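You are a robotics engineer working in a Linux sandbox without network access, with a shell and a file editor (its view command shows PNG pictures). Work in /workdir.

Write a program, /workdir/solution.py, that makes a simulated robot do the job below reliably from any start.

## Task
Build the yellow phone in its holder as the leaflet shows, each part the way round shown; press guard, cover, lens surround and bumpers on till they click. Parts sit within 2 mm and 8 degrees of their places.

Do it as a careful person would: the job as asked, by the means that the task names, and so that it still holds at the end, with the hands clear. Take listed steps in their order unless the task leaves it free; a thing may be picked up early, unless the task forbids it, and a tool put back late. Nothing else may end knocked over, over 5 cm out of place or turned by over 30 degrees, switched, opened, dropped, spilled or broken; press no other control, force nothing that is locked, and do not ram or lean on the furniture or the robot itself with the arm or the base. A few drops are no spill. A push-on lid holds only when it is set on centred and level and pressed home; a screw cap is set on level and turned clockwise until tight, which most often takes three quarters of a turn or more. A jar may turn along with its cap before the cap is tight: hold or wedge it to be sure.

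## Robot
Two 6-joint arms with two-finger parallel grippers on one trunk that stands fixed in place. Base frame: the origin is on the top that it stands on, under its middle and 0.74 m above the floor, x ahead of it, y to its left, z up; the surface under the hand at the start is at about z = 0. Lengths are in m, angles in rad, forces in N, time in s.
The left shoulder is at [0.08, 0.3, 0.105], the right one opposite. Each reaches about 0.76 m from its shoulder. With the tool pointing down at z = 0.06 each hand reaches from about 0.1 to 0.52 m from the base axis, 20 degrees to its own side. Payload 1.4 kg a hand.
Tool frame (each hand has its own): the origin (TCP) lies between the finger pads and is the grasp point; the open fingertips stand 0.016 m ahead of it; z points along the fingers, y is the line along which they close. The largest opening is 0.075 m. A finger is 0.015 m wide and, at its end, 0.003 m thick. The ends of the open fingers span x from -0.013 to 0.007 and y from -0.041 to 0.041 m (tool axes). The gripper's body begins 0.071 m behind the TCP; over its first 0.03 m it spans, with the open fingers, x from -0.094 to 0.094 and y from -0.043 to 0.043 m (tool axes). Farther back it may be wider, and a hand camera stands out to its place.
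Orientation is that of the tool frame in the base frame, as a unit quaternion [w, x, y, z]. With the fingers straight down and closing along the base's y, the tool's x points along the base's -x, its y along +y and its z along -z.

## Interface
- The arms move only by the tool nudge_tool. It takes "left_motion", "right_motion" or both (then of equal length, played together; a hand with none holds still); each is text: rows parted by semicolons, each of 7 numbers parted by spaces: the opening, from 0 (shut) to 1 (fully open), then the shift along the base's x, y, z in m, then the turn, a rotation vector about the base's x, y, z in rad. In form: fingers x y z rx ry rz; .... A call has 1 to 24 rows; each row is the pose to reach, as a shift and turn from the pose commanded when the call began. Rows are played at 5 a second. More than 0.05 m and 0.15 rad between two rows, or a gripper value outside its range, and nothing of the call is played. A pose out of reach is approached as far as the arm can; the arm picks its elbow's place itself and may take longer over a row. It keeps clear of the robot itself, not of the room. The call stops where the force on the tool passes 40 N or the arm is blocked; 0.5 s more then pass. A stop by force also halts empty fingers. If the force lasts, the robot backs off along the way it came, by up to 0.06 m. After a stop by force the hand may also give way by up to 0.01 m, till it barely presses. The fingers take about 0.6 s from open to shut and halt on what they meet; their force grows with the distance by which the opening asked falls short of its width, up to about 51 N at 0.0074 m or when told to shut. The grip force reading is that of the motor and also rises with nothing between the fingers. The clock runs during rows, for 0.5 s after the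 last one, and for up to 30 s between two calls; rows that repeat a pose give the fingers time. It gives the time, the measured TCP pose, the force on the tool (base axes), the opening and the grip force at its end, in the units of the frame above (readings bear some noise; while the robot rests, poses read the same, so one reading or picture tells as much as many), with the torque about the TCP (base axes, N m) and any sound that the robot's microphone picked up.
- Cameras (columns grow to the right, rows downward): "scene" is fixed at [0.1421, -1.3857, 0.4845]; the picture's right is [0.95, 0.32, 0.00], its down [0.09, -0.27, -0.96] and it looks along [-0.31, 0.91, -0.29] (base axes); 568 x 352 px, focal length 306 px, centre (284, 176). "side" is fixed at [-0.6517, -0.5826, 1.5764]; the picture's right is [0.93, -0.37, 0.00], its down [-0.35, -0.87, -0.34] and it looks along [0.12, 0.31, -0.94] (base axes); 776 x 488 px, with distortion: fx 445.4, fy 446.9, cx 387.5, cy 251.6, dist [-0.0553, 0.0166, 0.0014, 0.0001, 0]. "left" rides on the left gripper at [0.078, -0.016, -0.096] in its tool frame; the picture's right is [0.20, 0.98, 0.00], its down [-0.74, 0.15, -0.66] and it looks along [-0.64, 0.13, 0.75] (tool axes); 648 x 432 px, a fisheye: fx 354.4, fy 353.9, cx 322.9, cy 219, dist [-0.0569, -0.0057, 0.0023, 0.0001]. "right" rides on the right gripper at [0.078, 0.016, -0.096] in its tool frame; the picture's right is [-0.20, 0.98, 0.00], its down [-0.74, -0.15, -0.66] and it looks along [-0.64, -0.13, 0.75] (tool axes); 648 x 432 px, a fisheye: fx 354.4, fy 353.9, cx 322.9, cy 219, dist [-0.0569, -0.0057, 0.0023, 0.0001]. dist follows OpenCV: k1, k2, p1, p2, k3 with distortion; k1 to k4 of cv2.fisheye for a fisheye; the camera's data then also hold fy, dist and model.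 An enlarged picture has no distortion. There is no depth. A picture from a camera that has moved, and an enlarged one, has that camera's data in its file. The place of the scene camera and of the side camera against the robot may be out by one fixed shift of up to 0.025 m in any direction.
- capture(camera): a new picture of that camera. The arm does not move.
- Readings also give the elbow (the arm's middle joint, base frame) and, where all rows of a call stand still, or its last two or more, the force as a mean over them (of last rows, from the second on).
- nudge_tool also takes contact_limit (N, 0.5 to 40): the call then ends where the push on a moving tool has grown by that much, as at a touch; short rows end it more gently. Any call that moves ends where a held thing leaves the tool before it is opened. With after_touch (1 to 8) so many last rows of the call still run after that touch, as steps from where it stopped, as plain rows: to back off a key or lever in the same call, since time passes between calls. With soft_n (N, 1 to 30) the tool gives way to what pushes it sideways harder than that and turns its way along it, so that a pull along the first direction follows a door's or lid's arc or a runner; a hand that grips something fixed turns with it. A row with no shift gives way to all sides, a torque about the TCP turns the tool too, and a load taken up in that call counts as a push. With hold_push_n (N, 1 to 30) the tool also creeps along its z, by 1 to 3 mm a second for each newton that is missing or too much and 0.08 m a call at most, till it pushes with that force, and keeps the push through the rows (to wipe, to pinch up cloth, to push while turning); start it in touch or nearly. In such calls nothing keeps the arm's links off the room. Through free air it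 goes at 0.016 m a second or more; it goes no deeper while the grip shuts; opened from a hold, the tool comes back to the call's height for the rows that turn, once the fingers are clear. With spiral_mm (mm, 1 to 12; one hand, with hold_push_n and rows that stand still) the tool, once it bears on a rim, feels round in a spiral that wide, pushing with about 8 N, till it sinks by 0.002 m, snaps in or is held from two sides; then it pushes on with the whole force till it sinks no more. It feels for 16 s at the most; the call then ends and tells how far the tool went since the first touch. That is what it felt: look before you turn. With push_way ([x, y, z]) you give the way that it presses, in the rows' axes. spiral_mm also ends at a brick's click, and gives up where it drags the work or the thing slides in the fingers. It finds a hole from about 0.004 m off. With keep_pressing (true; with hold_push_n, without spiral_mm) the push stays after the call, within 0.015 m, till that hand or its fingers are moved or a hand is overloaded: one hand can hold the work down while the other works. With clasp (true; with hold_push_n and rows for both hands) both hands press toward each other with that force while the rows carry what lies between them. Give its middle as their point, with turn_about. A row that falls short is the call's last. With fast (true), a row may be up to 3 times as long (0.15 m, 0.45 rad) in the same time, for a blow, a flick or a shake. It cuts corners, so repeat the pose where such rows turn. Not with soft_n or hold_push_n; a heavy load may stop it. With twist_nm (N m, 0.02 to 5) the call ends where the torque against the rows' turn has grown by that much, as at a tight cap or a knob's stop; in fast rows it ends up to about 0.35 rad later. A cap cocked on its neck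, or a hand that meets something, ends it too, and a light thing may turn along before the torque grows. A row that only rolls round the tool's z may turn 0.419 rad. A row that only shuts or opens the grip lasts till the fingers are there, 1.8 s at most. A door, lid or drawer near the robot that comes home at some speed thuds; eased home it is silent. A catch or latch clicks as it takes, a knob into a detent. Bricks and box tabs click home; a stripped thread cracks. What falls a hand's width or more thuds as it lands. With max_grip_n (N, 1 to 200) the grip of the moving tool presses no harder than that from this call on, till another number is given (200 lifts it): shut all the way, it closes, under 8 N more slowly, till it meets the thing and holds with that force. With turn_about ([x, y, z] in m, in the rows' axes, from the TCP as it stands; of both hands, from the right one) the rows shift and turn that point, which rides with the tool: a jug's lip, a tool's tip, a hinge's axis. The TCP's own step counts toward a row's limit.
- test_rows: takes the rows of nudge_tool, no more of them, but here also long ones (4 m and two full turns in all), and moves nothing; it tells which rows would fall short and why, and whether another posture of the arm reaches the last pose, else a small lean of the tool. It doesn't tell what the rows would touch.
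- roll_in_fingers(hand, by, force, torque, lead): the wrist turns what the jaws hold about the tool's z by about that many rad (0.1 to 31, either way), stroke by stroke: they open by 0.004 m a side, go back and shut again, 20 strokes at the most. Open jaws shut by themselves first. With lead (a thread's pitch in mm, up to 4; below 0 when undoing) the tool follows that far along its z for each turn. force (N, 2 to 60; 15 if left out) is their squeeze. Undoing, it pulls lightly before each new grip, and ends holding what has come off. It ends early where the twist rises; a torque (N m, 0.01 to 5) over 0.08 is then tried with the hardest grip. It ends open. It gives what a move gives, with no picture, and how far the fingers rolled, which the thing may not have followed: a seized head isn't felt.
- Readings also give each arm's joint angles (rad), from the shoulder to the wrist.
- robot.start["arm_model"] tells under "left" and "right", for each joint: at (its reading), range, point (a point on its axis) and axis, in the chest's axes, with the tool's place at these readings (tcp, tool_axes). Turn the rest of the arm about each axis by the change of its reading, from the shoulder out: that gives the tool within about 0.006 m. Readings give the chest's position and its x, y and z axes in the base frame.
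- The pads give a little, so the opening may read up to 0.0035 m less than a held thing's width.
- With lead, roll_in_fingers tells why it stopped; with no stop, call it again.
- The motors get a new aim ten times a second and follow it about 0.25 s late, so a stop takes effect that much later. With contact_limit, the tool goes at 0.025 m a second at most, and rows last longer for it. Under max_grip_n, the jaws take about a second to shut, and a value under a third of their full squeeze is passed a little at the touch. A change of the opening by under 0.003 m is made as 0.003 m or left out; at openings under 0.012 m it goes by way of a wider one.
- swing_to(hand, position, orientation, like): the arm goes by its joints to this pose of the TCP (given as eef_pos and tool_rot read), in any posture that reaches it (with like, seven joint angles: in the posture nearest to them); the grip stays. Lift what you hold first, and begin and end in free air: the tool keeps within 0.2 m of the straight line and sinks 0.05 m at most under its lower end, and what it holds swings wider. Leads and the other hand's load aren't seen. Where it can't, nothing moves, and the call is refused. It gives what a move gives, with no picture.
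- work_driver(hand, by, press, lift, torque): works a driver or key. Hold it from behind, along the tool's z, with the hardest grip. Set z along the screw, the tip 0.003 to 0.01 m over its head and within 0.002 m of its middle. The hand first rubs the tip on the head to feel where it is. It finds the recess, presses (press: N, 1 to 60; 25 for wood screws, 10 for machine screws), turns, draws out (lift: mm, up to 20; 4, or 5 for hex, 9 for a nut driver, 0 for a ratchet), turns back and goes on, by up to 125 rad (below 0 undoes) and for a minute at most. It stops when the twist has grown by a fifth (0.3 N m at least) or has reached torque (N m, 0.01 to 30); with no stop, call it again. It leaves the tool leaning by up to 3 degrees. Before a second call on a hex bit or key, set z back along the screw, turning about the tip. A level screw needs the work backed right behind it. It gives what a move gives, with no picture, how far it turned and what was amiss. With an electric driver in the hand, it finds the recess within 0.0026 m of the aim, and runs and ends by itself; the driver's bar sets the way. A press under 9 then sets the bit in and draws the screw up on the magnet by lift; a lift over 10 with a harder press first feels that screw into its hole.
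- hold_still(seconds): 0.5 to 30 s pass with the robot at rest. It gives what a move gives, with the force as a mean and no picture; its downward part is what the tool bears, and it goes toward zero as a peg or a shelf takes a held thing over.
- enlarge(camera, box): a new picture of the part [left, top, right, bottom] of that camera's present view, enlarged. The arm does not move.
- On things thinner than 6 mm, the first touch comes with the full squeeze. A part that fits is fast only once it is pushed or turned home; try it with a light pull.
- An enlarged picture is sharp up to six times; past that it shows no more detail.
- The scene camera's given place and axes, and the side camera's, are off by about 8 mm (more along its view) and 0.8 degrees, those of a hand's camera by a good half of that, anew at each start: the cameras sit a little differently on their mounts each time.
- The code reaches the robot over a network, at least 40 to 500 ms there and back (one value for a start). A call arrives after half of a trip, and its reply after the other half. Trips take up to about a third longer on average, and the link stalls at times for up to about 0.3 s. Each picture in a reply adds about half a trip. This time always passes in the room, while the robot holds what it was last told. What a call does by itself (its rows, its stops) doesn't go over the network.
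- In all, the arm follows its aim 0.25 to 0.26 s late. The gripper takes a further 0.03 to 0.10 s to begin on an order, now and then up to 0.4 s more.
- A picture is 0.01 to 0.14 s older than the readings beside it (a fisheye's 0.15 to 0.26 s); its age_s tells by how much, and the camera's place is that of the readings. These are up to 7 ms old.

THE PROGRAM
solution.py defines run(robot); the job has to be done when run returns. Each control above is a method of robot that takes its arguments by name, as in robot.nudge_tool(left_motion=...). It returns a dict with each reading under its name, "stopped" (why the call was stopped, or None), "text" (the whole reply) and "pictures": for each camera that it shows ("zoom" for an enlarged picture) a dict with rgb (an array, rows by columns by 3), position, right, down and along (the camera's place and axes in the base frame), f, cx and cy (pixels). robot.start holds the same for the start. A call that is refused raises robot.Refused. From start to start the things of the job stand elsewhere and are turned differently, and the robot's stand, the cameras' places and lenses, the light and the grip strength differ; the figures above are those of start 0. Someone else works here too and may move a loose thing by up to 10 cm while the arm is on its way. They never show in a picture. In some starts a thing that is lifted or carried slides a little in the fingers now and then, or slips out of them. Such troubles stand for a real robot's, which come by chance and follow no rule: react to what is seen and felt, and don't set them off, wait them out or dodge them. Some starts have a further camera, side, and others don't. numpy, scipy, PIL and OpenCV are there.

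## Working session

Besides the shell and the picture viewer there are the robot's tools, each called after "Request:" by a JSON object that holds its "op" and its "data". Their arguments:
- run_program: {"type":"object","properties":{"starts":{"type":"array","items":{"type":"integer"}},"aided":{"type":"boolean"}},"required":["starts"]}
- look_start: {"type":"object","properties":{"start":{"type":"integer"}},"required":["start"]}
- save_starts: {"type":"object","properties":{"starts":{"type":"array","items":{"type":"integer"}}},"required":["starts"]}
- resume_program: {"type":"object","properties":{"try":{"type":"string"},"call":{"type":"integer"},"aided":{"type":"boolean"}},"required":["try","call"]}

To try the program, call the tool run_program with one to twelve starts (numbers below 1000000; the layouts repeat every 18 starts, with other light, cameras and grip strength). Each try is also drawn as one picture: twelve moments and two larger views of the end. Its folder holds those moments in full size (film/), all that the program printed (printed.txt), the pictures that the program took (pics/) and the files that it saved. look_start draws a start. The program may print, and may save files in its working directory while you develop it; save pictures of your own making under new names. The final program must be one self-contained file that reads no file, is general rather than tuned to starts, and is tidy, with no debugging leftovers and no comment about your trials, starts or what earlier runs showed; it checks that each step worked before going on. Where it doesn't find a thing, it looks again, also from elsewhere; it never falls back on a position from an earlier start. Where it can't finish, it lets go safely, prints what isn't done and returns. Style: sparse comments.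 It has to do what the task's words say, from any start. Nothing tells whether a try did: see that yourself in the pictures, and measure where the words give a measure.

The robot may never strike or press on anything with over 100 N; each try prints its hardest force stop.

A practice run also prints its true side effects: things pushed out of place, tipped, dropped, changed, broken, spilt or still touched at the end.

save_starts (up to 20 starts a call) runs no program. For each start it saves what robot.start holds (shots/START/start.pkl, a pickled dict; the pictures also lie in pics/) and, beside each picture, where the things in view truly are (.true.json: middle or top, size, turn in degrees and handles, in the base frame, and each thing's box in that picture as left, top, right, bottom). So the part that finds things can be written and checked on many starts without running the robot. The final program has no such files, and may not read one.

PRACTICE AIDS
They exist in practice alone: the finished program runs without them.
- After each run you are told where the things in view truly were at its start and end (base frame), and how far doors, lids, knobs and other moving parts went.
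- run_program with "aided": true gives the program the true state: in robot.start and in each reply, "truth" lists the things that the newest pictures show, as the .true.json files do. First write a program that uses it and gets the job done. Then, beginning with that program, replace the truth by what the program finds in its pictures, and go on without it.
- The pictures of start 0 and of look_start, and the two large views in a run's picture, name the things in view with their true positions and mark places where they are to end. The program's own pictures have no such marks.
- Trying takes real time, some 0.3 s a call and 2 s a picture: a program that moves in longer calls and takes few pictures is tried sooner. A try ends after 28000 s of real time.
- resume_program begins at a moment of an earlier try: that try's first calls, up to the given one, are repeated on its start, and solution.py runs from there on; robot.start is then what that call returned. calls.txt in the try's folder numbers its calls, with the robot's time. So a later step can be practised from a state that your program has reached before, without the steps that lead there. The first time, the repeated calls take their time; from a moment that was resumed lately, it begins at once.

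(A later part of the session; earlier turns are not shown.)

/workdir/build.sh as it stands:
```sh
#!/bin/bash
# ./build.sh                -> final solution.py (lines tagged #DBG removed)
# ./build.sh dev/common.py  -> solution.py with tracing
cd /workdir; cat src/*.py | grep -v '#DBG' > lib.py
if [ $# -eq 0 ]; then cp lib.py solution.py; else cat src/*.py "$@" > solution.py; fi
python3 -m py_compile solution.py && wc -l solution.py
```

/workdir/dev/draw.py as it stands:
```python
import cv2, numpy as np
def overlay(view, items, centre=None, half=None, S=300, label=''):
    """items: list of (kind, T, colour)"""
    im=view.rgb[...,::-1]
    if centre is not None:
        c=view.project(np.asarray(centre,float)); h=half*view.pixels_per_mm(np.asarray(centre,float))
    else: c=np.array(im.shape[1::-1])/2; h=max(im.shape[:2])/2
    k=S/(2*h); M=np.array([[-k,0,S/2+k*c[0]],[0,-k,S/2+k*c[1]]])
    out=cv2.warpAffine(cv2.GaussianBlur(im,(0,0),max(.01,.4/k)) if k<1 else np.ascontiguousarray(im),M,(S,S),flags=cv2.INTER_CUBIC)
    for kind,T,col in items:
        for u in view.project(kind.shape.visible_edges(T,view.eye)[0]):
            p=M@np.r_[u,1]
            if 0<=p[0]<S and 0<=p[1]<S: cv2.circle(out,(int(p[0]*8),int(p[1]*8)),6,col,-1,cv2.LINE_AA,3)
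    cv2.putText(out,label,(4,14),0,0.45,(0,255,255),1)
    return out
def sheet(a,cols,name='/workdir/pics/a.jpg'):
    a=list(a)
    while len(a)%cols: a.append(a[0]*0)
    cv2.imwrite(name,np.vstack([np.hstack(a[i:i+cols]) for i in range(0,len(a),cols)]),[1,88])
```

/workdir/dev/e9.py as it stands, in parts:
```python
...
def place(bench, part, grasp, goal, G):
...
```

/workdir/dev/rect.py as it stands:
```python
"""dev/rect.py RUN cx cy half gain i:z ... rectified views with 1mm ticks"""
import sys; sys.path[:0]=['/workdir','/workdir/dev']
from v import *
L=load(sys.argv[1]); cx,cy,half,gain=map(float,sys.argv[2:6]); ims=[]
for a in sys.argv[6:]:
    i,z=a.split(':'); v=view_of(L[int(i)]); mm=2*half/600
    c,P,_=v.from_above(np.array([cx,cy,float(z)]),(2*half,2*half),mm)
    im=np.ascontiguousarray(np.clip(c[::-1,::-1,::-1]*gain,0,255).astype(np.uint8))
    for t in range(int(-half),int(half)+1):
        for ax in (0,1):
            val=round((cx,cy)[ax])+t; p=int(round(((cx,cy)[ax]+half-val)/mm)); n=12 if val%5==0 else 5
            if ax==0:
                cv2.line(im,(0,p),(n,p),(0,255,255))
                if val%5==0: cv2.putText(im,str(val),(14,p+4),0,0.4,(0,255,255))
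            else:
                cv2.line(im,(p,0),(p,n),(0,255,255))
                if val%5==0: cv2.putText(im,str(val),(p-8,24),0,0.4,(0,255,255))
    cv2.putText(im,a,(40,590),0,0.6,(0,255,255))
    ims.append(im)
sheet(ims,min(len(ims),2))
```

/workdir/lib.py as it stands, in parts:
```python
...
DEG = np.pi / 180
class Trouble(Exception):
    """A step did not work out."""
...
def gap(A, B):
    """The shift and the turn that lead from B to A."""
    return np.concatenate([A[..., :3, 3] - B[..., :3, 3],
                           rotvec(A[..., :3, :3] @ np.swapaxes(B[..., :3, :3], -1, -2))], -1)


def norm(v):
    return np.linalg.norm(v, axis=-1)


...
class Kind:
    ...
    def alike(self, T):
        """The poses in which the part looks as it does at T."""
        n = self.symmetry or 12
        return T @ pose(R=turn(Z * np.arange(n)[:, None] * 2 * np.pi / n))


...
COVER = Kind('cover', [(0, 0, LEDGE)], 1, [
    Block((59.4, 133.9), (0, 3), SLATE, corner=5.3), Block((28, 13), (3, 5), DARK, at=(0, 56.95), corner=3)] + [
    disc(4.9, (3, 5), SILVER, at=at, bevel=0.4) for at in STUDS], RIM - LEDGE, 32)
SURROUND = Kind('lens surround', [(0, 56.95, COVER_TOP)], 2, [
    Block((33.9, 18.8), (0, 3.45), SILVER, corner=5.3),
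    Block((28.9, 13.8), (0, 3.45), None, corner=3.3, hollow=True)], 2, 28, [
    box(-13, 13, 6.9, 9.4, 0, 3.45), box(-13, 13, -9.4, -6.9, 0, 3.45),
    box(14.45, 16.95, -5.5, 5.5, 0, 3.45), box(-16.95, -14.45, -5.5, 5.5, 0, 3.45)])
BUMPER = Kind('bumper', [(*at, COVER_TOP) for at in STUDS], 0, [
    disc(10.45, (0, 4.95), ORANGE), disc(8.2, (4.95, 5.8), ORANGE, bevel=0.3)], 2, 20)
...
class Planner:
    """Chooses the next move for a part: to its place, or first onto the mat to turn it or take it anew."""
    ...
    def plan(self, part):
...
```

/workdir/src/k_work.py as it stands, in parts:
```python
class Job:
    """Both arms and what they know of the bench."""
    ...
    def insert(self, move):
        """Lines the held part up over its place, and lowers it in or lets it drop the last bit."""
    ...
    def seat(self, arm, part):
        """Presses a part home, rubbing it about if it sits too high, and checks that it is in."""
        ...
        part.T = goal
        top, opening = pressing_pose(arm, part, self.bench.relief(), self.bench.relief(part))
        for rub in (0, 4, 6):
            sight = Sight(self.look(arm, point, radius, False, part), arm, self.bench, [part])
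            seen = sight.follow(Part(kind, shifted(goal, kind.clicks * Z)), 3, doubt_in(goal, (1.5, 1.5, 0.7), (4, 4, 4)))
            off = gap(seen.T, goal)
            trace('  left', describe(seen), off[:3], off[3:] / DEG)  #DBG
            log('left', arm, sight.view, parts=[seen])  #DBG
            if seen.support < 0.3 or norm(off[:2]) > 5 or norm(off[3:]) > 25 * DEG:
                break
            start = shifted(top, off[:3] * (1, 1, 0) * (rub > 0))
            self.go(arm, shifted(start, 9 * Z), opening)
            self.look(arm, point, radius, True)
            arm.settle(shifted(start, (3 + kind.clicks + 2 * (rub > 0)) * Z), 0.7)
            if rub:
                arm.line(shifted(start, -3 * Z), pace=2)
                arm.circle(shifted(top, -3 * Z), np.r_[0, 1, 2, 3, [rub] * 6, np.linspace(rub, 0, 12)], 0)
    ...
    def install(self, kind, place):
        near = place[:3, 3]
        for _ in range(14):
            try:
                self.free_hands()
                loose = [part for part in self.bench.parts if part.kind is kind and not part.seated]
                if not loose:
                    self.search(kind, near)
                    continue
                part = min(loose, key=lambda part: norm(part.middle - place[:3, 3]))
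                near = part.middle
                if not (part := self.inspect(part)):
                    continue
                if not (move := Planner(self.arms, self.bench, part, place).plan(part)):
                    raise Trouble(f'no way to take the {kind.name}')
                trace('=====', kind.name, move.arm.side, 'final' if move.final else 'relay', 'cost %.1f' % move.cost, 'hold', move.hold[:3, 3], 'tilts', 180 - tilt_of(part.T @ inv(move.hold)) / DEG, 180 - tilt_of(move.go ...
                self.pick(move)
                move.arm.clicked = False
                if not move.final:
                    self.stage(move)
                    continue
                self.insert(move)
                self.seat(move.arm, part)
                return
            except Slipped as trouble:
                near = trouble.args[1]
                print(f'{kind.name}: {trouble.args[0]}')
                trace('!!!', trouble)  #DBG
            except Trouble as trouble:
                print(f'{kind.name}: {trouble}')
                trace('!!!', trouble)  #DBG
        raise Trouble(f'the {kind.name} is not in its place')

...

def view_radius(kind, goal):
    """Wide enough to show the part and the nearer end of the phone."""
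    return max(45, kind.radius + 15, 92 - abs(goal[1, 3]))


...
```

```bash
cd /workdir && cat > dev/ed.py <<'EOF'
def sub(path, old, new, count=1):
    path='/workdir/src/'+path if '/' not in path else path
    s=open(path).read()
    assert old in s, (path, old[:70])
    open(path,'w').write(s.replace(old,new,count))
def between(path, a, b, new):
    path='/workdir/src/'+path if '/' not in path else path
    s=open(path).read(); i=s.index(a); j=s.index(b,i) if b else len(s)
    open(path,'w').write(s[:i]+new+s[j:])
EOF
cat > dev/late.py <<'EOF'
_install = Job.install
def _some(self, kind, place):
    if kind in (COVER, SURROUND, BUMPER): _install(self, kind, place)
Job.install = _some
EOF
python3 - <<'EOF'
import sys; sys.path.insert(0,'dev')
from ed import *
sub('k_work.py','if seen.support < 0.3 or norm(off[:2]) > 5 or norm(off[3:]) > 25 * DEG:','if seen.support < 0.3 or not lies_at(seen, goal):')
sub('k_work.py','''def view_radius(kind, goal):''','''def lies_at(part, place):
    """Whether a part is so near its place that a finger can coax it in."""
    offs = gap(part.kind.alike(place), part.T)
    return norm(offs[0, :2]) < 5 and norm(offs[:, 3:]).min() < 25 * DEG


def view_radius(kind, goal):''')
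sub('k_work.py','''                if not (move := Planner(self.arms, self.bench, part, place).plan(part)):
                    raise Trouble(f'no way to take the {kind.name}')
''','''                move = Planner(self.arms, self.bench, part, place).plan(part)
                if lies_at(part, place) and not (move and coaxed):
                    coaxed = True
                    return self.seat(min(self.arms, key=lambda arm: arm.parked), part)
                if not move:
                    raise Trouble(f'no way to take the {kind.name}')
''')
sub('k_work.py','''                move.arm.clicked = False
''','''                move.arm.clicked = False
''')
sub('k_work.py','''                self.insert(move)
                self.seat(move.arm, part)
                return
''','''                self.insert(move)
                coaxed = True
                return self.seat(move.arm, part)
''')
sub('k_work.py','''        near = place[:3, 3]
        for _ in range(14):
            try:
''','''        near, coaxed = place[:3, 3], False
        for arm in self.arms:
            arm.clicked = False
        for _ in range(14):
            try:
''')
sub('k_work.py','''                move.arm.clicked = False
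                if not move.final''','''                move.arm.clicked = coaxed = False
                if not move.final''')
EOF
./build.sh dev/common.py dev/late.py
```

```text
1987 solution.py
```

Request:
{"op": "run_program", "data": {"starts": [2,12,16]}}

```text
start 2: the program ran to its end; ended at 1170 s after 506 calls; force stops 0; side effects: none; picture: runs/019_start2/film.png
truly, at the start (base frame, m): large camera module middle [0.538, 0.107, 0.013], turned -72.0 degrees; blue camera module middle [0.442, 0.282, 0.004], turned -109.0 degrees; selfie camera module middle [0.417, 0.133, 0.012], turned -47.0 degrees; black loudspeaker middle [0.365, -0.125, 0.013], turned -90.0 degrees; green port board middle [0.365, -0.18, 0.018], turned -90.0 degrees; green logic board middle [0.45, 0.125, 0.018], turned -90.0 degrees; orange-banded battery middle [0.445, -0.144, 0.013], turned 111.0 degrees; white board guard middle [0.45, 0.195, 0.018], turned -90.0 degrees; ribbed back cover middle [0.48, -0.01, 0.019], turned -90.0 degrees; silver lens surround middle [0.465, -0.225, 0.018], turned -90.0 degrees; orange corner bumper middle [0.329, 0.14, 0.012], turned 42.0 degrees; orange corner bumper middle [0.252, -0.298, 0.003], turned 143.0 degrees; orange corner bumper middle [0.288, -0.143, 0.012], turned 71.0 degrees; yellow polishing cloth middle [0.458, -0.439, 0.016], its own corners [[0.453, -0.442, 0.001], [0.412, -0.531, 0.002], [0.473, -0.547, 0.009], [0.538, -0.322, 0.003]], 36% lying open; purple screen cloth middle [0.467, 0.458, 0.014], its own corners [[0.36, 0.502, 0.009], [0.376, 0.479, 0.001], [0.546, 0.434, 0.001], [0.541, 0.54, 0.001]], 36% lying open; grey work board middle [0.42, -0.275, -0.156], turned -90.0 degrees
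truly, at the end (base frame, m): large camera module middle [0.538, 0.107, 0.013], turned -72.0 degrees; selfie camera module middle [0.417, 0.133, 0.012], turned -47.0 degrees; red earpiece middle [0.235, 0.145, 0.012], turned 178.0 degrees; vibration motor middle [0.228, 0.035, 0.012], turned -162.0 degrees; black loudspeaker middle [0.365, -0.125, 0.013], turned -90.0 degrees; green port board middle [0.365, -0.18, 0.018], turned -90.0 degrees; green logic board middle [0.45, 0.125, 0.018], turned -90.0 degrees; orange-banded battery middle [0.445, -0.144, 0.013], turned 111.0 degrees; white board guard middle [0.45, 0.195, 0.018], turned -90.0 degrees; ribbed back cover middle [0.37, -0.01, 0.024], turned -90.0 degrees; orange corner bumper middle [0.394, 0.05, 0.028], turned 123.0 degrees; orange corner bumper middle [0.393, -0.07, 0.028], turned 54.0 degrees; orange corner bumper middle [0.346, -0.07, 0.028], turned -79.0 degrees; orange corner bumper middle [0.347, 0.05, 0.028], turned -85.0 degrees; yellow polishing cloth middle [0.458, -0.439, 0.016], its own corners [[0.453, -0.442, 0.001], [0.412, -0.531, 0.002], [0.473, -0.547, 0.009], [0.538, -0.322, 0.003]], 36% lying open; purple screen cloth middle [0.467, 0.458, 0.014], its own corners [[0.36, 0.502, 0.009], [0.376, 0.479, 0.001], [0.546, 0.434, 0.001], [0.541, 0.54, 0.001]], 36% lying open

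start 12: the program ran to its end; ended at 2296 s after 964 calls; force stops 0; side effects: none; picture: runs/019_start12/film.png
truly, at the start (base frame, m): large camera module middle [0.427, 0.011, 0.013], turned -23.0 degrees; blue camera module middle [0.539, 0.167, 0.013], turned -46.0 degrees; selfie camera module middle [0.405, 0.148, 0.012], turned 37.0 degrees; vibration motor middle [0.259, 0.174, 0.012], turned 176.0 degrees; black loudspeaker middle [0.439, -0.111, 0.013], turned 33.0 degrees; green port board middle [0.365, -0.13, 0.018], turned -90.0 degrees; green logic board middle [0.45, 0.175, 0.018], turned -90.0 degrees; orange-banded battery middle [0.517, -0.112, 0.013], turned 78.0 degrees; white board guard middle [0.45, 0.245, 0.018], turned -90.0 degrees; ribbed back cover middle [0.48, 0.04, 0.019], turned -90.0 degrees; silver lens surround middle [0.465, -0.175, 0.018], turned -90.0 degrees; orange corner bumper middle [0.269, 0.225, 0.012], turned -16.0 degrees; orange corner bumper middle [0.275, -0.238, 0.005], turned -5.0 degrees; yellow polishing cloth middle [0.458, -0.389, 0.016], its own corners [[0.453, -0.392, 0.001], [0.412, -0.481, 0.002], [0.473, -0.497, 0.009], [0.538, -0.272, 0.003]], 36% lying open; purple screen cloth middle [0.467, 0.508, 0.014], its own corners [[0.36, 0.552, 0.009], [0.376, 0.529, 0.001], [0.546, 0.484, 0.001], [0.541, 0.59, 0.001]], 36% lying open; yellow phone frame middle [0.37, 0.04, 0.016], turned -90.0 degrees
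truly, at the end (base frame, m): large camera module middle [0.427, 0.011, 0.013], turned -23.0 degrees; blue camera module middle [0.539, 0.167, 0.013], turned -46.0 degrees; selfie camera module middle [0.405, 0.148, 0.012], turned 37.0 degrees; red earpiece middle [0.213, 0.079, 0.005], turned 82.0 degrees; vibration motor middle [0.259, 0.174, 0.012], turned 176.0 degrees; black loudspeaker middle [0.439, -0.111, 0.013], turned 33.0 degrees; green port board middle [0.364, -0.139, 0.017], turned -101.0 degrees; green logic board middle [0.45, 0.175, 0.018], turned -90.0 degrees; orange-banded battery middle [0.517, -0.112, 0.013], turned 78.0 degrees; white board guard middle [0.45, 0.245, 0.018], turned -90.0 degrees; ribbed back cover middle [0.37, 0.04, 0.024], turned -90.0 degrees; silver lens surround middle [0.371, 0.097, 0.027], turned -91.0 degrees; orange corner bumper middle [0.394, 0.1, 0.028], turned 1.0 degrees; orange corner bumper middle [0.277, -0.25, 0.003], turned -53.0 degrees; orange corner bumper middle [0.347, 0.101, 0.028], turned -39.0 degrees; orange corner bumper middle [0.28, -0.064, 0.014], turned 6.0 degrees
cover: the cover did not go home
cover: the fingers did not get hold of the cover
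bumper: it slipped out of the fingers
bumper: the fingers did not get hold of the bumper
bumper: the bumper is not as it was
bumper: the fingers did not get hold of the bumper
bumper: the bumper is not as it was
bumper: the fingers did not get hold of the bumper
bumper: the fingers did not get hold of the bumper
bumper: the bumper is not as it was
Gave up: the bumper is not in its place. Not built in: bumper, bumper

start 16: the program ran to its end; ended at 1352 s after 601 calls; force stops 0; side effects: none; picture: runs/019_start16/film.png
truly, at the start (base frame, m): large camera module middle [0.544, -0.142, 0.01], turned -59.0 degrees; blue camera module middle [0.562, -0.109, 0.004], turned 168.0 degrees; selfie camera module middle [0.514, 0.109, 0.012], turned 18.0 degrees; vibration motor middle [0.296, -0.212, 0.012], turned -147.0 degrees; black loudspeaker middle [0.414, -0.301, 0.013], turned 48.0 degrees; green port board middle [0.365, -0.28, 0.018], turned -90.0 degrees; green logic board middle [0.45, 0.025, 0.018], turned -90.0 degrees; orange-banded battery middle [0.496, -0.272, 0.013], turned 180.0 degrees; white board guard middle [0.45, 0.095, 0.018], turned -90.0 degrees; ribbed back cover middle [0.48, -0.11, 0.019], turned -90.0 degrees; silver lens surround middle [0.465, -0.325, 0.018], turned -90.0 degrees; orange corner bumper middle [0.235, -0.261, 0.012], turned -32.0 degrees; orange corner bumper middle [0.261, -0.234, 0.012], turned -132.0 degrees; purple screen cloth middle [0.467, 0.358, 0.014], its own corners [[0.36, 0.402, 0.009], [0.376, 0.379, 0.001], [0.546, 0.334, 0.001], [0.541, 0.44, 0.001]], 36% lying open; yellow phone frame middle [0.37, -0.11, 0.016], turned -90.0 degrees; blue work board middle [0.38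, -0.11, 0.009], turned -90.0 degrees
truly, at the end (base frame, m): large camera module middle [0.545, -0.142, 0.01], turned -54.0 degrees; blue camera module middle [0.562, -0.109, 0.004], turned 168.0 degrees; vibration motor middle [0.296, -0.212, 0.012], turned -147.0 degrees; black loudspeaker middle [0.414, -0.301, 0.013], turned 48.0 degrees; green port board middle [0.365, -0.28, 0.018], turned -90.0 degrees; green logic board middle [0.45, 0.025, 0.018], turned -90.0 degrees; orange-banded battery middle [0.496, -0.272, 0.013], turned 180.0 degrees; white board guard middle [0.45, 0.095, 0.018], turned -90.0 degrees; ribbed back cover middle [0.37, -0.11, 0.024], turned -90.0 degrees; silver lens surround middle [0.37, -0.053, 0.027], turned -90.0 degrees; orange corner bumper middle [0.138, -0.241, 0.003], turned -56.0 degrees; orange corner bumper middle [0.346, -0.05, 0.028], turned -108.0 degrees; orange corner bumper middle [0.394, -0.05, 0.028], turned -99.0 degrees; yellow polishing cloth middle [0.458, -0.539, 0.016], its own corners [[0.453, -0.542, 0.001], [0.412, -0.631, 0.002], [0.473, -0.647, 0.009], [0.538, -0.422, 0.003]], 36% lying open; purple screen cloth middle [0.467, 0.358, 0.014], its own corners [[0.36, 0.402, 0.009], [0.376, 0.379, 0.001], [0.546, 0.334, 0.001], [0.541, 0.44, 0.001]], 36% lying open; grey work board middle [0.42, -0.375, -0.156], turned -90.0 degrees
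bumper: the fingers did not get hold of the bumper
bumper: the bumper is not as it was
bumper: the bumper is not as it was
bumper: the bumper is not as it was
bumper: the fingers did not get hold of the bumper
bumper: the bumper is not as it was
bumper: the fingers did not get hold of the bumper
bumper: the fingers did not get hold of the bumper
bumper: the fingers did not get hold of the bumper
bumper: the fingers did not get hold of the bumper
bumper: the fingers did not get hold of the bumper
bumper: the fingers did not get hold of the bumper
bumper: the fingers did not get hold of the bumper
bumper: the fingers did not get hold of the bumper
Gave up: the bumper is not in its place. Not built in: bumper, bumper
```

```bash
cd /workdir; python3 dev/p.py 019 | cut -c1-260
```

```text
## 019_start12
141 cover l f c3.3 t8/8 w59 g g g h-1.3 m0.9 m0.9 down4.3/2.6/0.1 m0.3 down4.3/2.6/1.1 m0.5 down4.3/2.6/0.3 m0.4 down4.3/2.6/1.2 m0.2 down4.3/2.6/0.2 d1.3 L(-0.1 0.3 1.5 t0 y0) P0:0.0 L(-0.1 0.6 0.6 t1 y0) P4:0.0 L(-0.1 0.6 0.7 t1 y0) P6:0.0 !!the cover did no
482 cover l f c2.3 t1/0 w59 g h-59.4 !!the fingers did not get hold of the cover
533 cover l r c0.8 t0/0 w59 g g h-1.3
618 cover l f c1.3 t0/0 w59 g g g h-1.3 m3.6 m1.1 down4.3/2.6/1.9 m0.6 down4.3/2.6/0.4 m0.6 down4.3/2.6/-0.4 m0.5 down4.3/2.6/-0.6 d1.8 L(0.0 0.4 1.8 t0 y-0) SNAP P0:0.0
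797 surrou r f c2.1 t24/24 w34 g h-1.6 m1.0 m0.5 down4.5/2.8/0.6 m0.6 down4.5/2.8/-0.1 m0.4 down4.5/2.8/0.9 m0.6 down4.5/2.8/0.0 m0.6 down4.5/2.8/1.4 m0.3 down4.5/2.8/-0.0 d1.5 L(0.5 0.4 1.2 t0 y-1) P0:0.0 L(0.6 -0.1 1.1 t0 y0) SNAP P4:0.0
1038 bumper l f c1.1 t0/0 w10 g h-2.8 SLIDE0.3/5 m0.4 m3.6 m1.4 m0.2 m0.2 down5.9/2.8/0.2 d2.0 L(0.3 -0.1 1.3 t1 y-0) SNAP P0:0.0
1175 bumper l r c6.9 t39/38 w10 g h-4.0 BROKEN !!('it slipped out of the fingers', array([-82.48,  37.32,
1251 bumper l r c6.2 t39/39 w10 g h-10.4 !!the fingers did not get hold of the bumper
1312 bumper r f c2.5 t16/16 w10 g h-3.3 m0.2 m0.7 m1.0 m0.1 m0.4 down5.9/2.8/1.3 m0.8 m0.6 m0.3 m0.3 down5.9/2.8/0.6 d0.7 L(0.3 0.2 1.4 t1 y-0) SNAP P0:0.0 ssssss
1578 bumper l r c7.0 t39/39 w10 g h-3.4
1644 bumper l r c6.9 t39/38 w10 g h-3.7 SLIDE5.7/177
1726 bumper l r c7.4 t39/39 w10 !!the bumper is not as it was
1755 bumper l r c7.3 t39/39 w10 g g g g h-4.3 !!the fingers did not get hold of the bumper s
1890 bumper l r c7.3 t39/39 w10 !!the bumper is not as it was
1918 bumper l r c7.2 t39/38 w10 g g h-4.4 !!the fingers did not get hold of the bumper
1997 bumper l r c7.4 t39/38 w10 g h-2.6
2072 bumper r r c6.9 t39/38 w10 g h-3.9 SLIDE5.2/178
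2142 bumper l r c6.9 t39/38 w10 g h-4.2 !!the fingers did not get hold of the bumper
2190 bumper r r c6.9 t39/38 w10 g h-2.2 SLIDE3.2/180
2277 bumper r r c7.3 t39/38 w10 !!the bumper is not as it was 2296 END real 1449 s, cpu 119 s
## 019_start16
145 cover r f c1.9 t8/8 w59 g g g g h-1.2 SLIDE2.0/1 m2.6 m0.1 down4.3/4.4/-1.1 d3.0 L(0.1 -0.5 1.7 t0 y0) SNAP P0:0.0
294 surrou r f c0.9 t8/9 w19 g g g h-1.4 m0.9 m1.1 down4.5/2.8/0.1 m0.7 down4.5/2.8/0.5 m0.2 down4.5/2.8/0.4 d0.4 L(0.1 0.1 1.0 t1 y0) SNAP P0:0.0
446 bumper r f c1.1 t0/0 w10 g g h-3.7 m0.6 m1.2 m0.4 m0.5 down5.9/2.8/0.1 m0.6 down5.9/2.8/1.3 m0.3 down5.9/2.8/-0.0 d0.0 L(0.4 0.1 1.2 t1 y-0) SNAP P0:0.0
613 bumper r f c1.1 t0/0 w10 g h-3.7 m2.3 m1.3 m0.9 m0.2 m0.8 down5.9/2.8/-0.1 m0.3 down5.9/2.8/-0.1 d0.0 L(0.4 0.0 1.1 t1 y-0) SNAP P0:0.0
772 bumper r f c4.9 t39/39 w10 g g h-10.4 !!the fingers did not get hold of the bumper
815 bumper r f c4.9 t39/39 w10 !!the bumper is not as it was
845 bumper r f c4.9 t39/39 w10 !!the bumper is not as it was
876 bumper r f c4.9 t39/39 w10 !!the bumper is not as it was
918 bumper r f c4.9 t39/39 w10 g g h-10.4 !!the fingers did not get hold of the bumper
958 bumper r f c4.9 t39/39 w10 !!the bumper is not as it was
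988 bumper r f c4.8 t39/39 w10 g g h-10.4 !!the fingers did not get hold of the bumper
1035 bumper r f c4.9 t39/39 w10 g h-10.4 !!the fingers did not get hold of the bumper
1070 bumper r f c4.9 t39/39 w10 g h-10.4 !!the fingers did not get hold of the bumper
1100 bumper r f c4.8 t39/39 w10 g g g h-10.4 !!the fingers did not get hold of the bumper
1164 bumper r f c4.9 t39/39 w10 g h-10.4 !!the fingers did not get hold of the bumper
1206 bumper r f c4.8 t39/39 w10 g g h-10.4 !!the fingers did not get hold of the bumper
1265 bumper r f c4.8 t39/39 w10 g h-10.4 !!the fingers did not get hold of the bumper
1307 bumper r f c4.8 t39/39 w10 g h-10.4 !!the fingers did not get hold of the bumper BROKEN(R) BROKEN(R) 1352 END real 840 s, cpu 75 s
## 019_start2
148 cover r r c3.0 t16/16 w59 g g g g h-1.2
261 cover r r c1.0 t11/3 w59 g g h-1.2
325 cover r f c1.4 t0/0 w59 g g h-1.2 m1.3 m0.5 down4.3/2.6/-0.9 m0.6 down4.3/2.6/-0.6 m0.6 down4.3/2.6/-0.7 m0.6 down4.3/2.6/0.4 m0.6 down4.3/2.6/0.1 m0.4 down4.3/2.6/-1.2 d0.5 L(-0.0 -0.5 1.8 t1 y0) SNAP P0:0.0
513 surrou r f c1.1 t8/9 w19 g g h-1.4 m1.8 m0.4 down5.7/2.8/-0.0 m0.6 down5.7/2.8/1.1 m0.3 down5.7/2.8/-0.0 d1.3 L(0.2 -0.4 0.8 t1 y0) SNAP P0:0.0
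637 bumper l f c1.3 t8/8 w10 g h-4.0 SLIDE0.4/3 m1.2 m0.8 m0.7 m0.2 m0.2 down5.9/2.8/0.2 d0.0 L(0.8 -0.2 0.8 t0 y-0) SNAP P0:0.0
781 bumper r f c1.5 t1/0 w10 g h-4.0 m2.0 m0.6 m0.5 down5.9/2.8/0.1 m0.5 down5.9/2.8/-1.3 m0.4 down5.9/2.8/0.6 d0.0 L(-0.8 0.1 1.1 t1 y-0) SNAP P0:0.0
946 bumper r f c1.1 t1/0 w10 g h-3.7 SLIDE0.9/7 m4.6 m0.2 down4.5/2.8/-0.5 d0.0 L(0.1 0.4 1.4 t1 y0) SNAP P0:0.0
1037 bumper r f c1.1 t0/0 w10 g g h-4.0 m1.8 m1.0 down4.5/2.8/0.5 m0.2 down4.5/2.8/-0.1 d0.0 L(0.2 -0.1 1.0 t1 y0) SNAP P0:0.0 1170 END real 824 s, cpu 63 s
```

```bash
cd /workdir && awk '/  left cover/{f=1} f{print; n++} n>24{exit}' runs/019_start12/trace.txt | cut -c1-150; grep -B3 snap runs/019_start12/trace.txt | head -4 | cut -c1-150;  grep -h snap runs/019_start*/trace.txt | cut -c1-130
```

```text
  left cover [-0.1  0.3 25.7] t0 y0 w-365 sh-0.14 su0.76 [-0.15  0.26  1.46] [-0.03  0.32  0.27]
  [pic 29 left]
.313 l 1  [-2.4  0.5 39.3] off [ 0.6 -0.4  2.7] [0.  0.  0.1] F [ 0.4 -0.8 -0.1] op 62.2  
.314 l 1  [-1.2 -0.9 42.3] off [ 1.3  0.9 -0.2] [-0.2 -0.2 -0.2] F [ 2.9 -4.   1. ] op 0.0  
.315 l 2  [-1.5  0.1 34.2] off [ 1.5 -0.1 -0.4] [-0.2 -0.3 -0.3] F [-0.5 -0.9  0.3] op 0.0  
  rig 0.99 191 [-0.14 -0.72 -0.48] [0.03 0.01 0.03] sd [0.16 0.05 0.2 ]
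.320 l 16  [-0.3  0.5 29.6] off [ 0.3 -0.5 -0.8] [-0.  -0.2 -0.3] F [0.1 0.1 0.7] op 0.0  
.324 l 16  [ 0.6 -0.5 30.1] off [-0.6  0.5 -1.4] [ 0.1  0.  -0.3] F [ 0.4 -0.3  0.1] op 0.0  
.328 l 16  [-0.8 -0.  28.3] off [0.8 0.  0.4] [0.1 0.1 0. ] F [0.9 0.  0. ] op 0.0  
.332 l 16  [-0.6  0.2 27.5] off [ 0.6 -0.2  1.3] [-0.1 -0.  -0.1] F [-1.1  0.3 -0.4] op 0.0  
.335 l 6  [ 0.3 -0.6 25.2] off [-0.3  0.7 -5.6] [ 0.3  0.3 -0.1] F [ 1.4 -1.1  4.2] op 0.0  
.336 l 4  [ 0.3 -0.7 24.6] off [ -0.3   0.8 -13.2] [0.7 0.8 0. ] F [ 0.1 -0.2  6.1] op 0.0  
.338 l 4  [ 0.7 -0.6 24.1] off [ -0.7   0.7 -19.8] [ 1.   1.2 -0. ] F [-1.   0.5  7.5] op 0.0  
.340 l 4  [ 1.  -0.7 23.6] off [ -0.9   0.8 -26.4] [ 1.3  1.6 -0.1] F [-1.3  1.4  9.6] op 0.0  
.341 l 4  [ 1.5 -0.4 23.1] off [ -1.5   0.4 -32.9] [ 1.2  1.8 -0.1] F [-1.8 -0.3 13.2] op 0.0  
.343 l 4  [ 1.7 -0.6 22.6] off [ -1.6   0.7 -39.6] [1.3 2.4 0. ] F [-0.8 -1.9 16.6] op 0.0  
.345 l 4  [ 1.8 -0.5 22.2] off [ -1.7   0.6 -46.2] [1.2 2.8 0.2] F [-1.2  0.7 17.2] op 0.0  
.346 l 4  [ 1.9 -0.7 21.7] off [ -1.8   0.8 -52.8] [0.9 3.  0.3] F [-2.2 -1.1 20.2] op 0.0  
.348 l 4  [ 1.9 -0.7 20.6] off [ -1.7   0.8 -58.7] [0.6 3.3 0.5] F [-3.4 -0.7 23.2] op 0.0  
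.350 l 4  [ 2.  -0.8 19.6] off [ -1.8   0.9 -64.8] [0.9 3.7 0.4] F [-3.4 -0.9 24.7] op 0.0  
.352 l 4  [ 2.  -0.8 19.2] off [ -1.8   0.9 -71.5] [1.2 4.  0.4] F [-3.6  1.2 27.1] op 0.0  
.353 l 4  [ 0.9  0.1 15.9] off [ -0.6  -0.1 -75.1] [0.8 3.8 0.3] F [-4.2  0.  29.1] op 0.0  
.355 l 4  [ 0.1  0.8 13.4] off [  0.2  -0.8 -79.6] [0.5 3.6 0.2] F [-3.9 -0.1 32. ] op 0.0  
.357 l 4  [ 0.1  0.7 13. ] off [  0.3  -0.7 -86.1] [0.2 3.5 0.2] F [-5.3 -0.5 34.2] op 0.0  
.360 l 13  [-0.1 -0.8 25.9] off [ 0.1  0.8 -5.4] [0.3 0.7 0.5] F [-1.8  2.3 -0.1] op 0.0  
.775 l 4  [ 1.8 -0.4 23.4] off [ -1.6   0.4 -33.3] [ 0.8  2.4 -0.2] F [-2.1  0.6 12.6] op 0.0  
.777 l 4  [ 2.  -0.6 23.1] off [ -1.8   0.6 -40. ] [ 0.7  2.8 -0.1] F [-0.7 -2.7 17.7] op 0.0  
.778 l 4  [ 2.  -0.7 22.3] off [ -1.8   0.7 -46.3] [0.8 3.1 0. ] F [-2.  -1.2 18.5] op 0.0  
.780 l 4  [ 1.8 -1.1 20.9] off [ -1.5   1.1 -52. ] [0.9 3.4 0.1] F [-2.7 -2.2 21.5] op 0.0  ['heard: snap']
.780 l 4  [ 1.8 -1.1 20.9] off [ -1.5   1.1 -52. ] [0.9 3.4 0.1] F [-2.7 -2.2 21.5] op 0.0  ['heard: snap']
.1024 r 4  [ 4.8 60.4 28.3] off [ -1.7  -0.  -45.8] [-1.8  2.1 -0.2] F [-4.1 -3.1 14.9] op 20.8  ['heard: snap']
.1162 l 4  [22.6 59.4 29.3] off [  1.1   0.6 -26.1] [ 0.8  1.1 -0.1] F [ 2.  -0.4 12.7] op 0.0  ['heard: snap']
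.1529 r 4  [-24.   62.8  29.5] off [ -0.   -2.5 -39.2] [-3.1  0.6 -0.4] F [-2.1 -5.  11.6] op 0.0  ['heard: snap']
.277 r 4  [ 0.8  0.9 20.2] off [ -0.5  -0.8 -50.6] [-0.2  3.   0.2] F [-3.6  0.8 24. ] op 0.0  ['heard: snap']
.438 r 4  [ 2.1 58.7 26. ] off [ -2.1  -1.6 -32.3] [-2.2  1.3  0.2] F [-0.6 -2.6 12.2] op 21.6  ['heard: snap']
.605 r 4  [23.7 61.7 28.5] off [ -0.2  -1.7 -32.4] [-2.5  1.3  0.1] F [ 0.1 -2.1 10.4] op 0.0  ['heard: snap']
.764 r 4  [-22.4  62.1  28.1] off [ -1.3  -2.1 -39. ] [-2.2  1.1 -0.1] F [ 1.4 -0.1 17.5] op 0.0  ['heard: snap']
.503 r 4  [ 0.3  1.1 20.5] off [  0.2  -0.9 -58.1] [-0.8  3.1 -0.1] F [-2.6  1.5 22. ] op 0.0  ['heard: snap']
.624 r 4  [ 0.8 59.2 25.6] off [ -0.8  -2.  -39. ] [-3.   0.7 -0.2] F [ 1.  -2.7 12.8] op 21.6  ['heard: snap']
.769 l 4  [27.4 56.  30.2] off [ -0.3   2.  -39.3] [2.1 2.1 0.3] F [-0.5  0.8 13.9] op 0.0  ['heard: snap']
.937 r 4  [-22.1  59.8  28.2] off [ -1.3   0.3 -46. ] [-1.4  2.9  0.3] F [-3.1 -2.4 15. ] op 0.0  ['heard: snap']
.1029 r 4  [ 25.3 -59.7  28.3] off [ -1.6  -0.3 -32.2] [-0.9  2.4  0.3] F [-2.3  0.4 10.4] op 0.0  ['heard: snap']
.1162 r 4  [-23.6 -58.8  27.9] off [  0.1  -1.2 -31.8] [-1.4  1.5 -0.1] F [-0.7 -1.5 14.5] op 0.0  ['heard: snap']
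```

```bash
cd /workdir && python3 dev/v.py 019_start12 2 640 29::r 30::r 31::r 32::r; awk '/pressed 0/{f=1} f{print; n++} n>22{exit}' runs/019_start12/trace.txt | cut -c1-150
```

```text
  pressed 0 0 False
.362 l 5  [-0.8 -0.1 40.5] off [ 0.5 -0.7  1.4] [-0. -0. -0.] F [ 3.6 -2.8  0.5] op 0.0  
.364 l 2  [-2.   0.2 40.8] off [ 1.6 -1.   1.1] [ 0.  -0.4  0.1] F [-0.3  0.  -0.7] op 75.0  
  rig 0.73 356 [0.17 1.17 0.  ] [ 0.21 -0.04 -0.05] sd [0.08 0.04 0.09]
  left cover [-0.1  0.5 24.8] t1 y0 w-117 sh-0.13 su0.79 [-0.05  0.55  0.62] [ 0.53 -0.26  0.08]
  [pic 30 left]
.366 l 2  [-0.8  1.1 36.7] off [ 0.8 -0.5 -3. ] [-0.   0.1  0.2] F [-0.7  0.1  0.3] op 0.0  
  rig 1.00 192 [-0.56 -0.59  0.54] [-0.07 -0.04 -0.03] sd [0.17 0.06 0.2 ]
.371 l 16  [-0.7  0.8 30.6] off [ 0.7 -0.2  0.1] [0.1 0.  0.1] F [ 0.4 -0.3  0.2] op 0.0  
.375 l 16  [ 0.5  0.7 31.6] off [-0.6 -0.1 -0.9] [0.1 0.  0.1] F [-0.7 -0.2  0.2] op 0.0  
.379 l 16  [-0.4  1.2 30.5] off [ 0.3 -0.6  0.2] [0.1 0.  0.1] F [-0.4 -0.2  0.3] op 0.0  
.383 l 16  [ 0.7 -0.1 31.9] off [-0.7  0.6 -1.2] [0.1 0.1 0.2] F [0.4 0.4 0.1] op 0.0  
.385 l 5  [-0.5  0.3 24.5] off [ 0.5  0.3 -2.8] [-0.1  0.   0.1] F [-4.1  3.4 -0.7] op 0.0  
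.391 l 22  [ 0.3 -0.8 24.7] off [-0.2  0.8 -3. ] [-0.   0.1  0.1] F [0.4 0.4 1.6] op 0.0  
.392 l 3  [ 0.7 -0.5 24.6] off [-0.6  0.5 -4.9] [-0.   0.1  0.1] F [ 0.8 -0.8  3.4] op 0.0  
.394 l 4  [ 0.8 -0.4 24.1] off [ -0.8   0.4 -12.5] [0.4 0.5 0. ] F [ 0.2 -0.2  5.9] op 0.0  
.396 l 4  [ 0.8 -0.2 23.5] off [ -0.8   0.2 -19.2] [ 0.7  1.1 -0. ] F [-1.2  0.3  8.1] op 0.0  
.397 l 4  [ 0.6 -0.3 23.1] off [ -0.6   0.3 -25.8] [ 1.   1.6 -0. ] F [-2.7 -0.2  9.1] op 0.0  
.399 l 4  [ 1.  -0.3 22.4] off [ -0.9   0.3 -32.2] [ 1.   1.8 -0. ] F [-0.7  0.7 12. ] op 0.0  
.401 l 4  [ 1.3 -0.  21.9] off [ -1.2   0.1 -38.8] [ 1.   2.1 -0.1] F [-0.8  0.  14.9] op 0.0  
.402 l 4  [ 1.  -0.  21.5] off [ -0.9   0.  -45.5] [ 0.9  2.6 -0.1] F [-2.2 -0.7 18.6] op 0.0  
.404 l 4  [ 1.1 -0.  21. ] off [ -0.9   0.1 -52. ] [ 0.8  3.1 -0.2] F [-0.8 -2.1 23.3] op 0.0  
.406 l 4  [ 1.3  0.  20.6] off [ -1.    0.1 -58.8] [ 0.6  3.6 -0.2] F [-2.  -1.6 25.7] op 0.0  
```

View /workdir/pics/a.jpg

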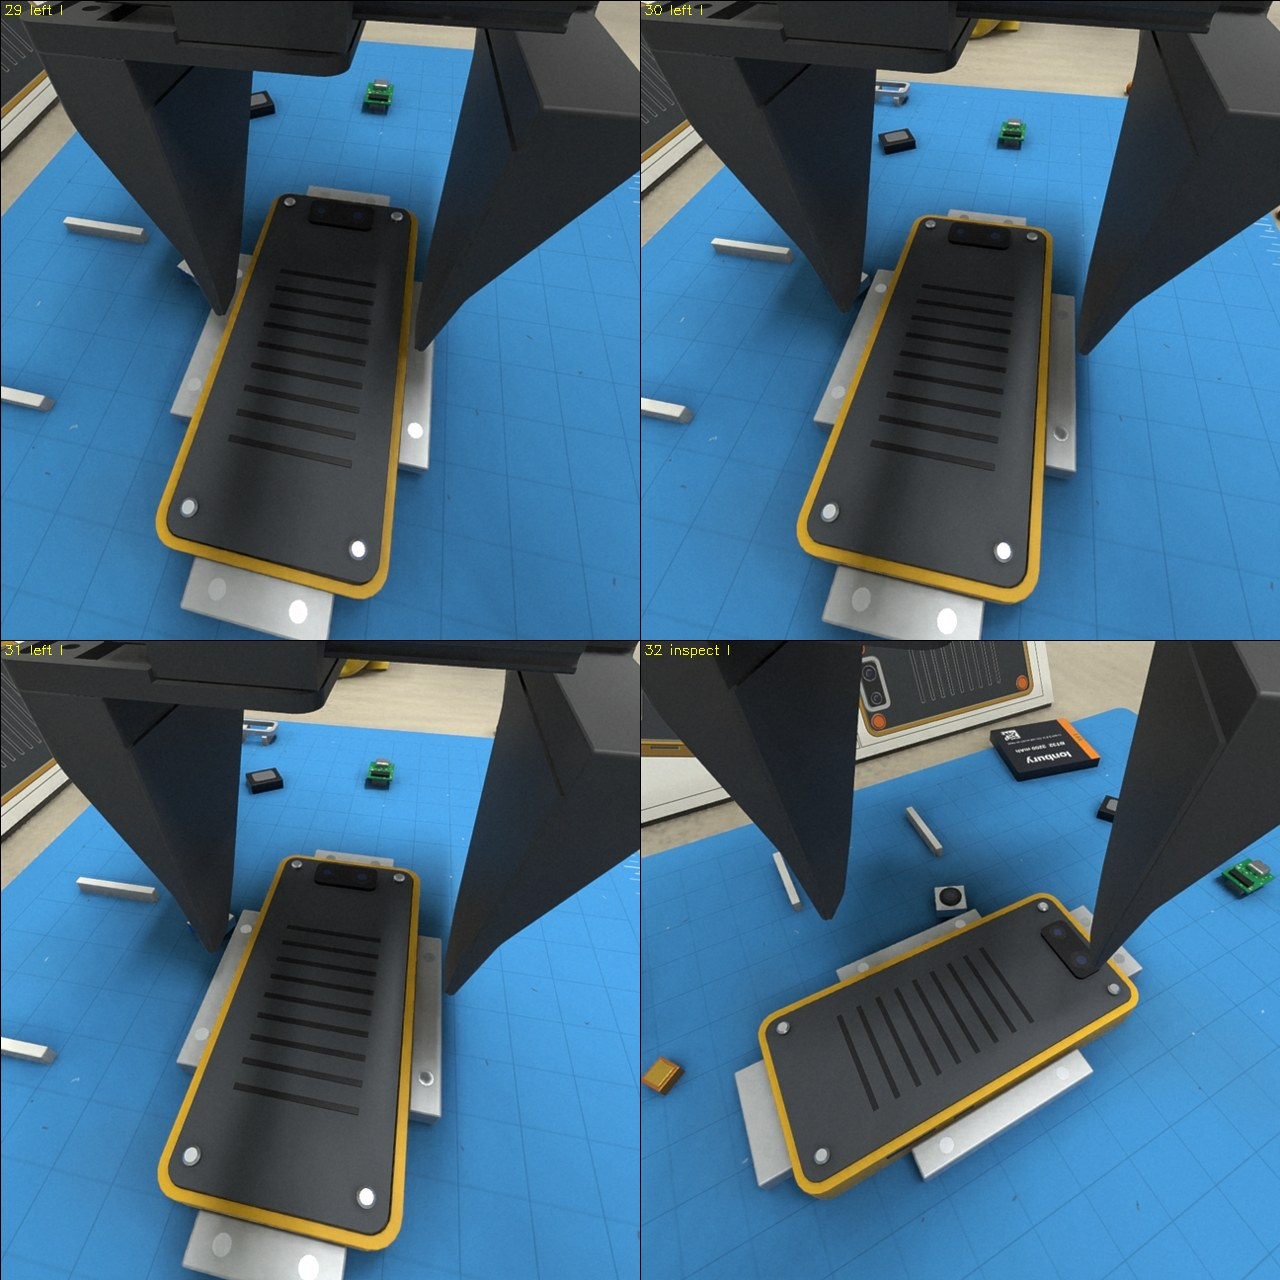

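```bash
cd /workdir && grep -h -E '(inspect|adopt) cover' runs/019_start*/trace.txt runs/018_start*/trace.txt; grep -n -m1 -A1 'inspect cover' runs/019_start12/trace.txt;  python3 dev/rect.py 019_start12 0 0 75 2.2 32:24.7 30:24.7
```

```text
  adopt cover [110.2  -0.   18.5] t0 y0 w8378 sh0.80 su0.95
  inspect cover [110.2  -0.1  18.4] t0 y-180 w6607 sh0.71 su0.85
  inspect cover [-0.8  0.2 24.8] t1 y0 w1583 sh0.06 su0.78
  inspect cover [ 3.1  4.  15.8] t180 y-15 w1109 sh0.15 su0.24
  inspect cover [ 0.2  0.1 24.4] t180 y-14 w1580 sh0.09 su0.74
  inspect cover [ -80.2 -128.2   11.4] t0 y-60 w8388 sh0.81 su0.84
  adopt cover [110.1   0.2  18.5] t0 y-0 w6487 sh0.76 su0.72
  inspect cover [110.1   0.1  18.4] t0 y0 w7899 sh0.76 su0.88
  adopt cover [110.2   0.1  18.4] t0 y-0 w7677 sh0.77 su0.92
  inspect cover [110.2  -0.1  18.3] t0 y-180 w6831 sh0.71 su0.87
  inspect cover [-99.    3.9  18.5] t0 y-119 w6598 sh0.74 su0.31
  inspect cover [-99.3   4.6  18.7] t11 y-119 w7570 sh0.69 su0.79
  inspect cover [-99.1   4.8  19.3] t11 y-119 w7738 sh0.74 su0.83
  inspect cover [-98.6 -45.   11.3] t0 y0 w8251 sh0.80 su0.82
  adopt cover [110.1   0.3  18.6] t0 y-0 w7951 sh0.79 su0.87
  inspect cover [109.7   0.3  18.7] t0 y-0 w7210 sh0.76 su0.71
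  adopt cover [111.1   3.4  18.3] t0 y0 w8217 sh0.80 su0.85
  inspect cover [110.4  -0.   18.2] t0 y-0 w6713 sh0.71 su0.85
102:  inspect cover [110.2  -0.1  18.4] t0 y-180 w6607 sh0.71 su0.85
103-  [pic 17 inspect]
```

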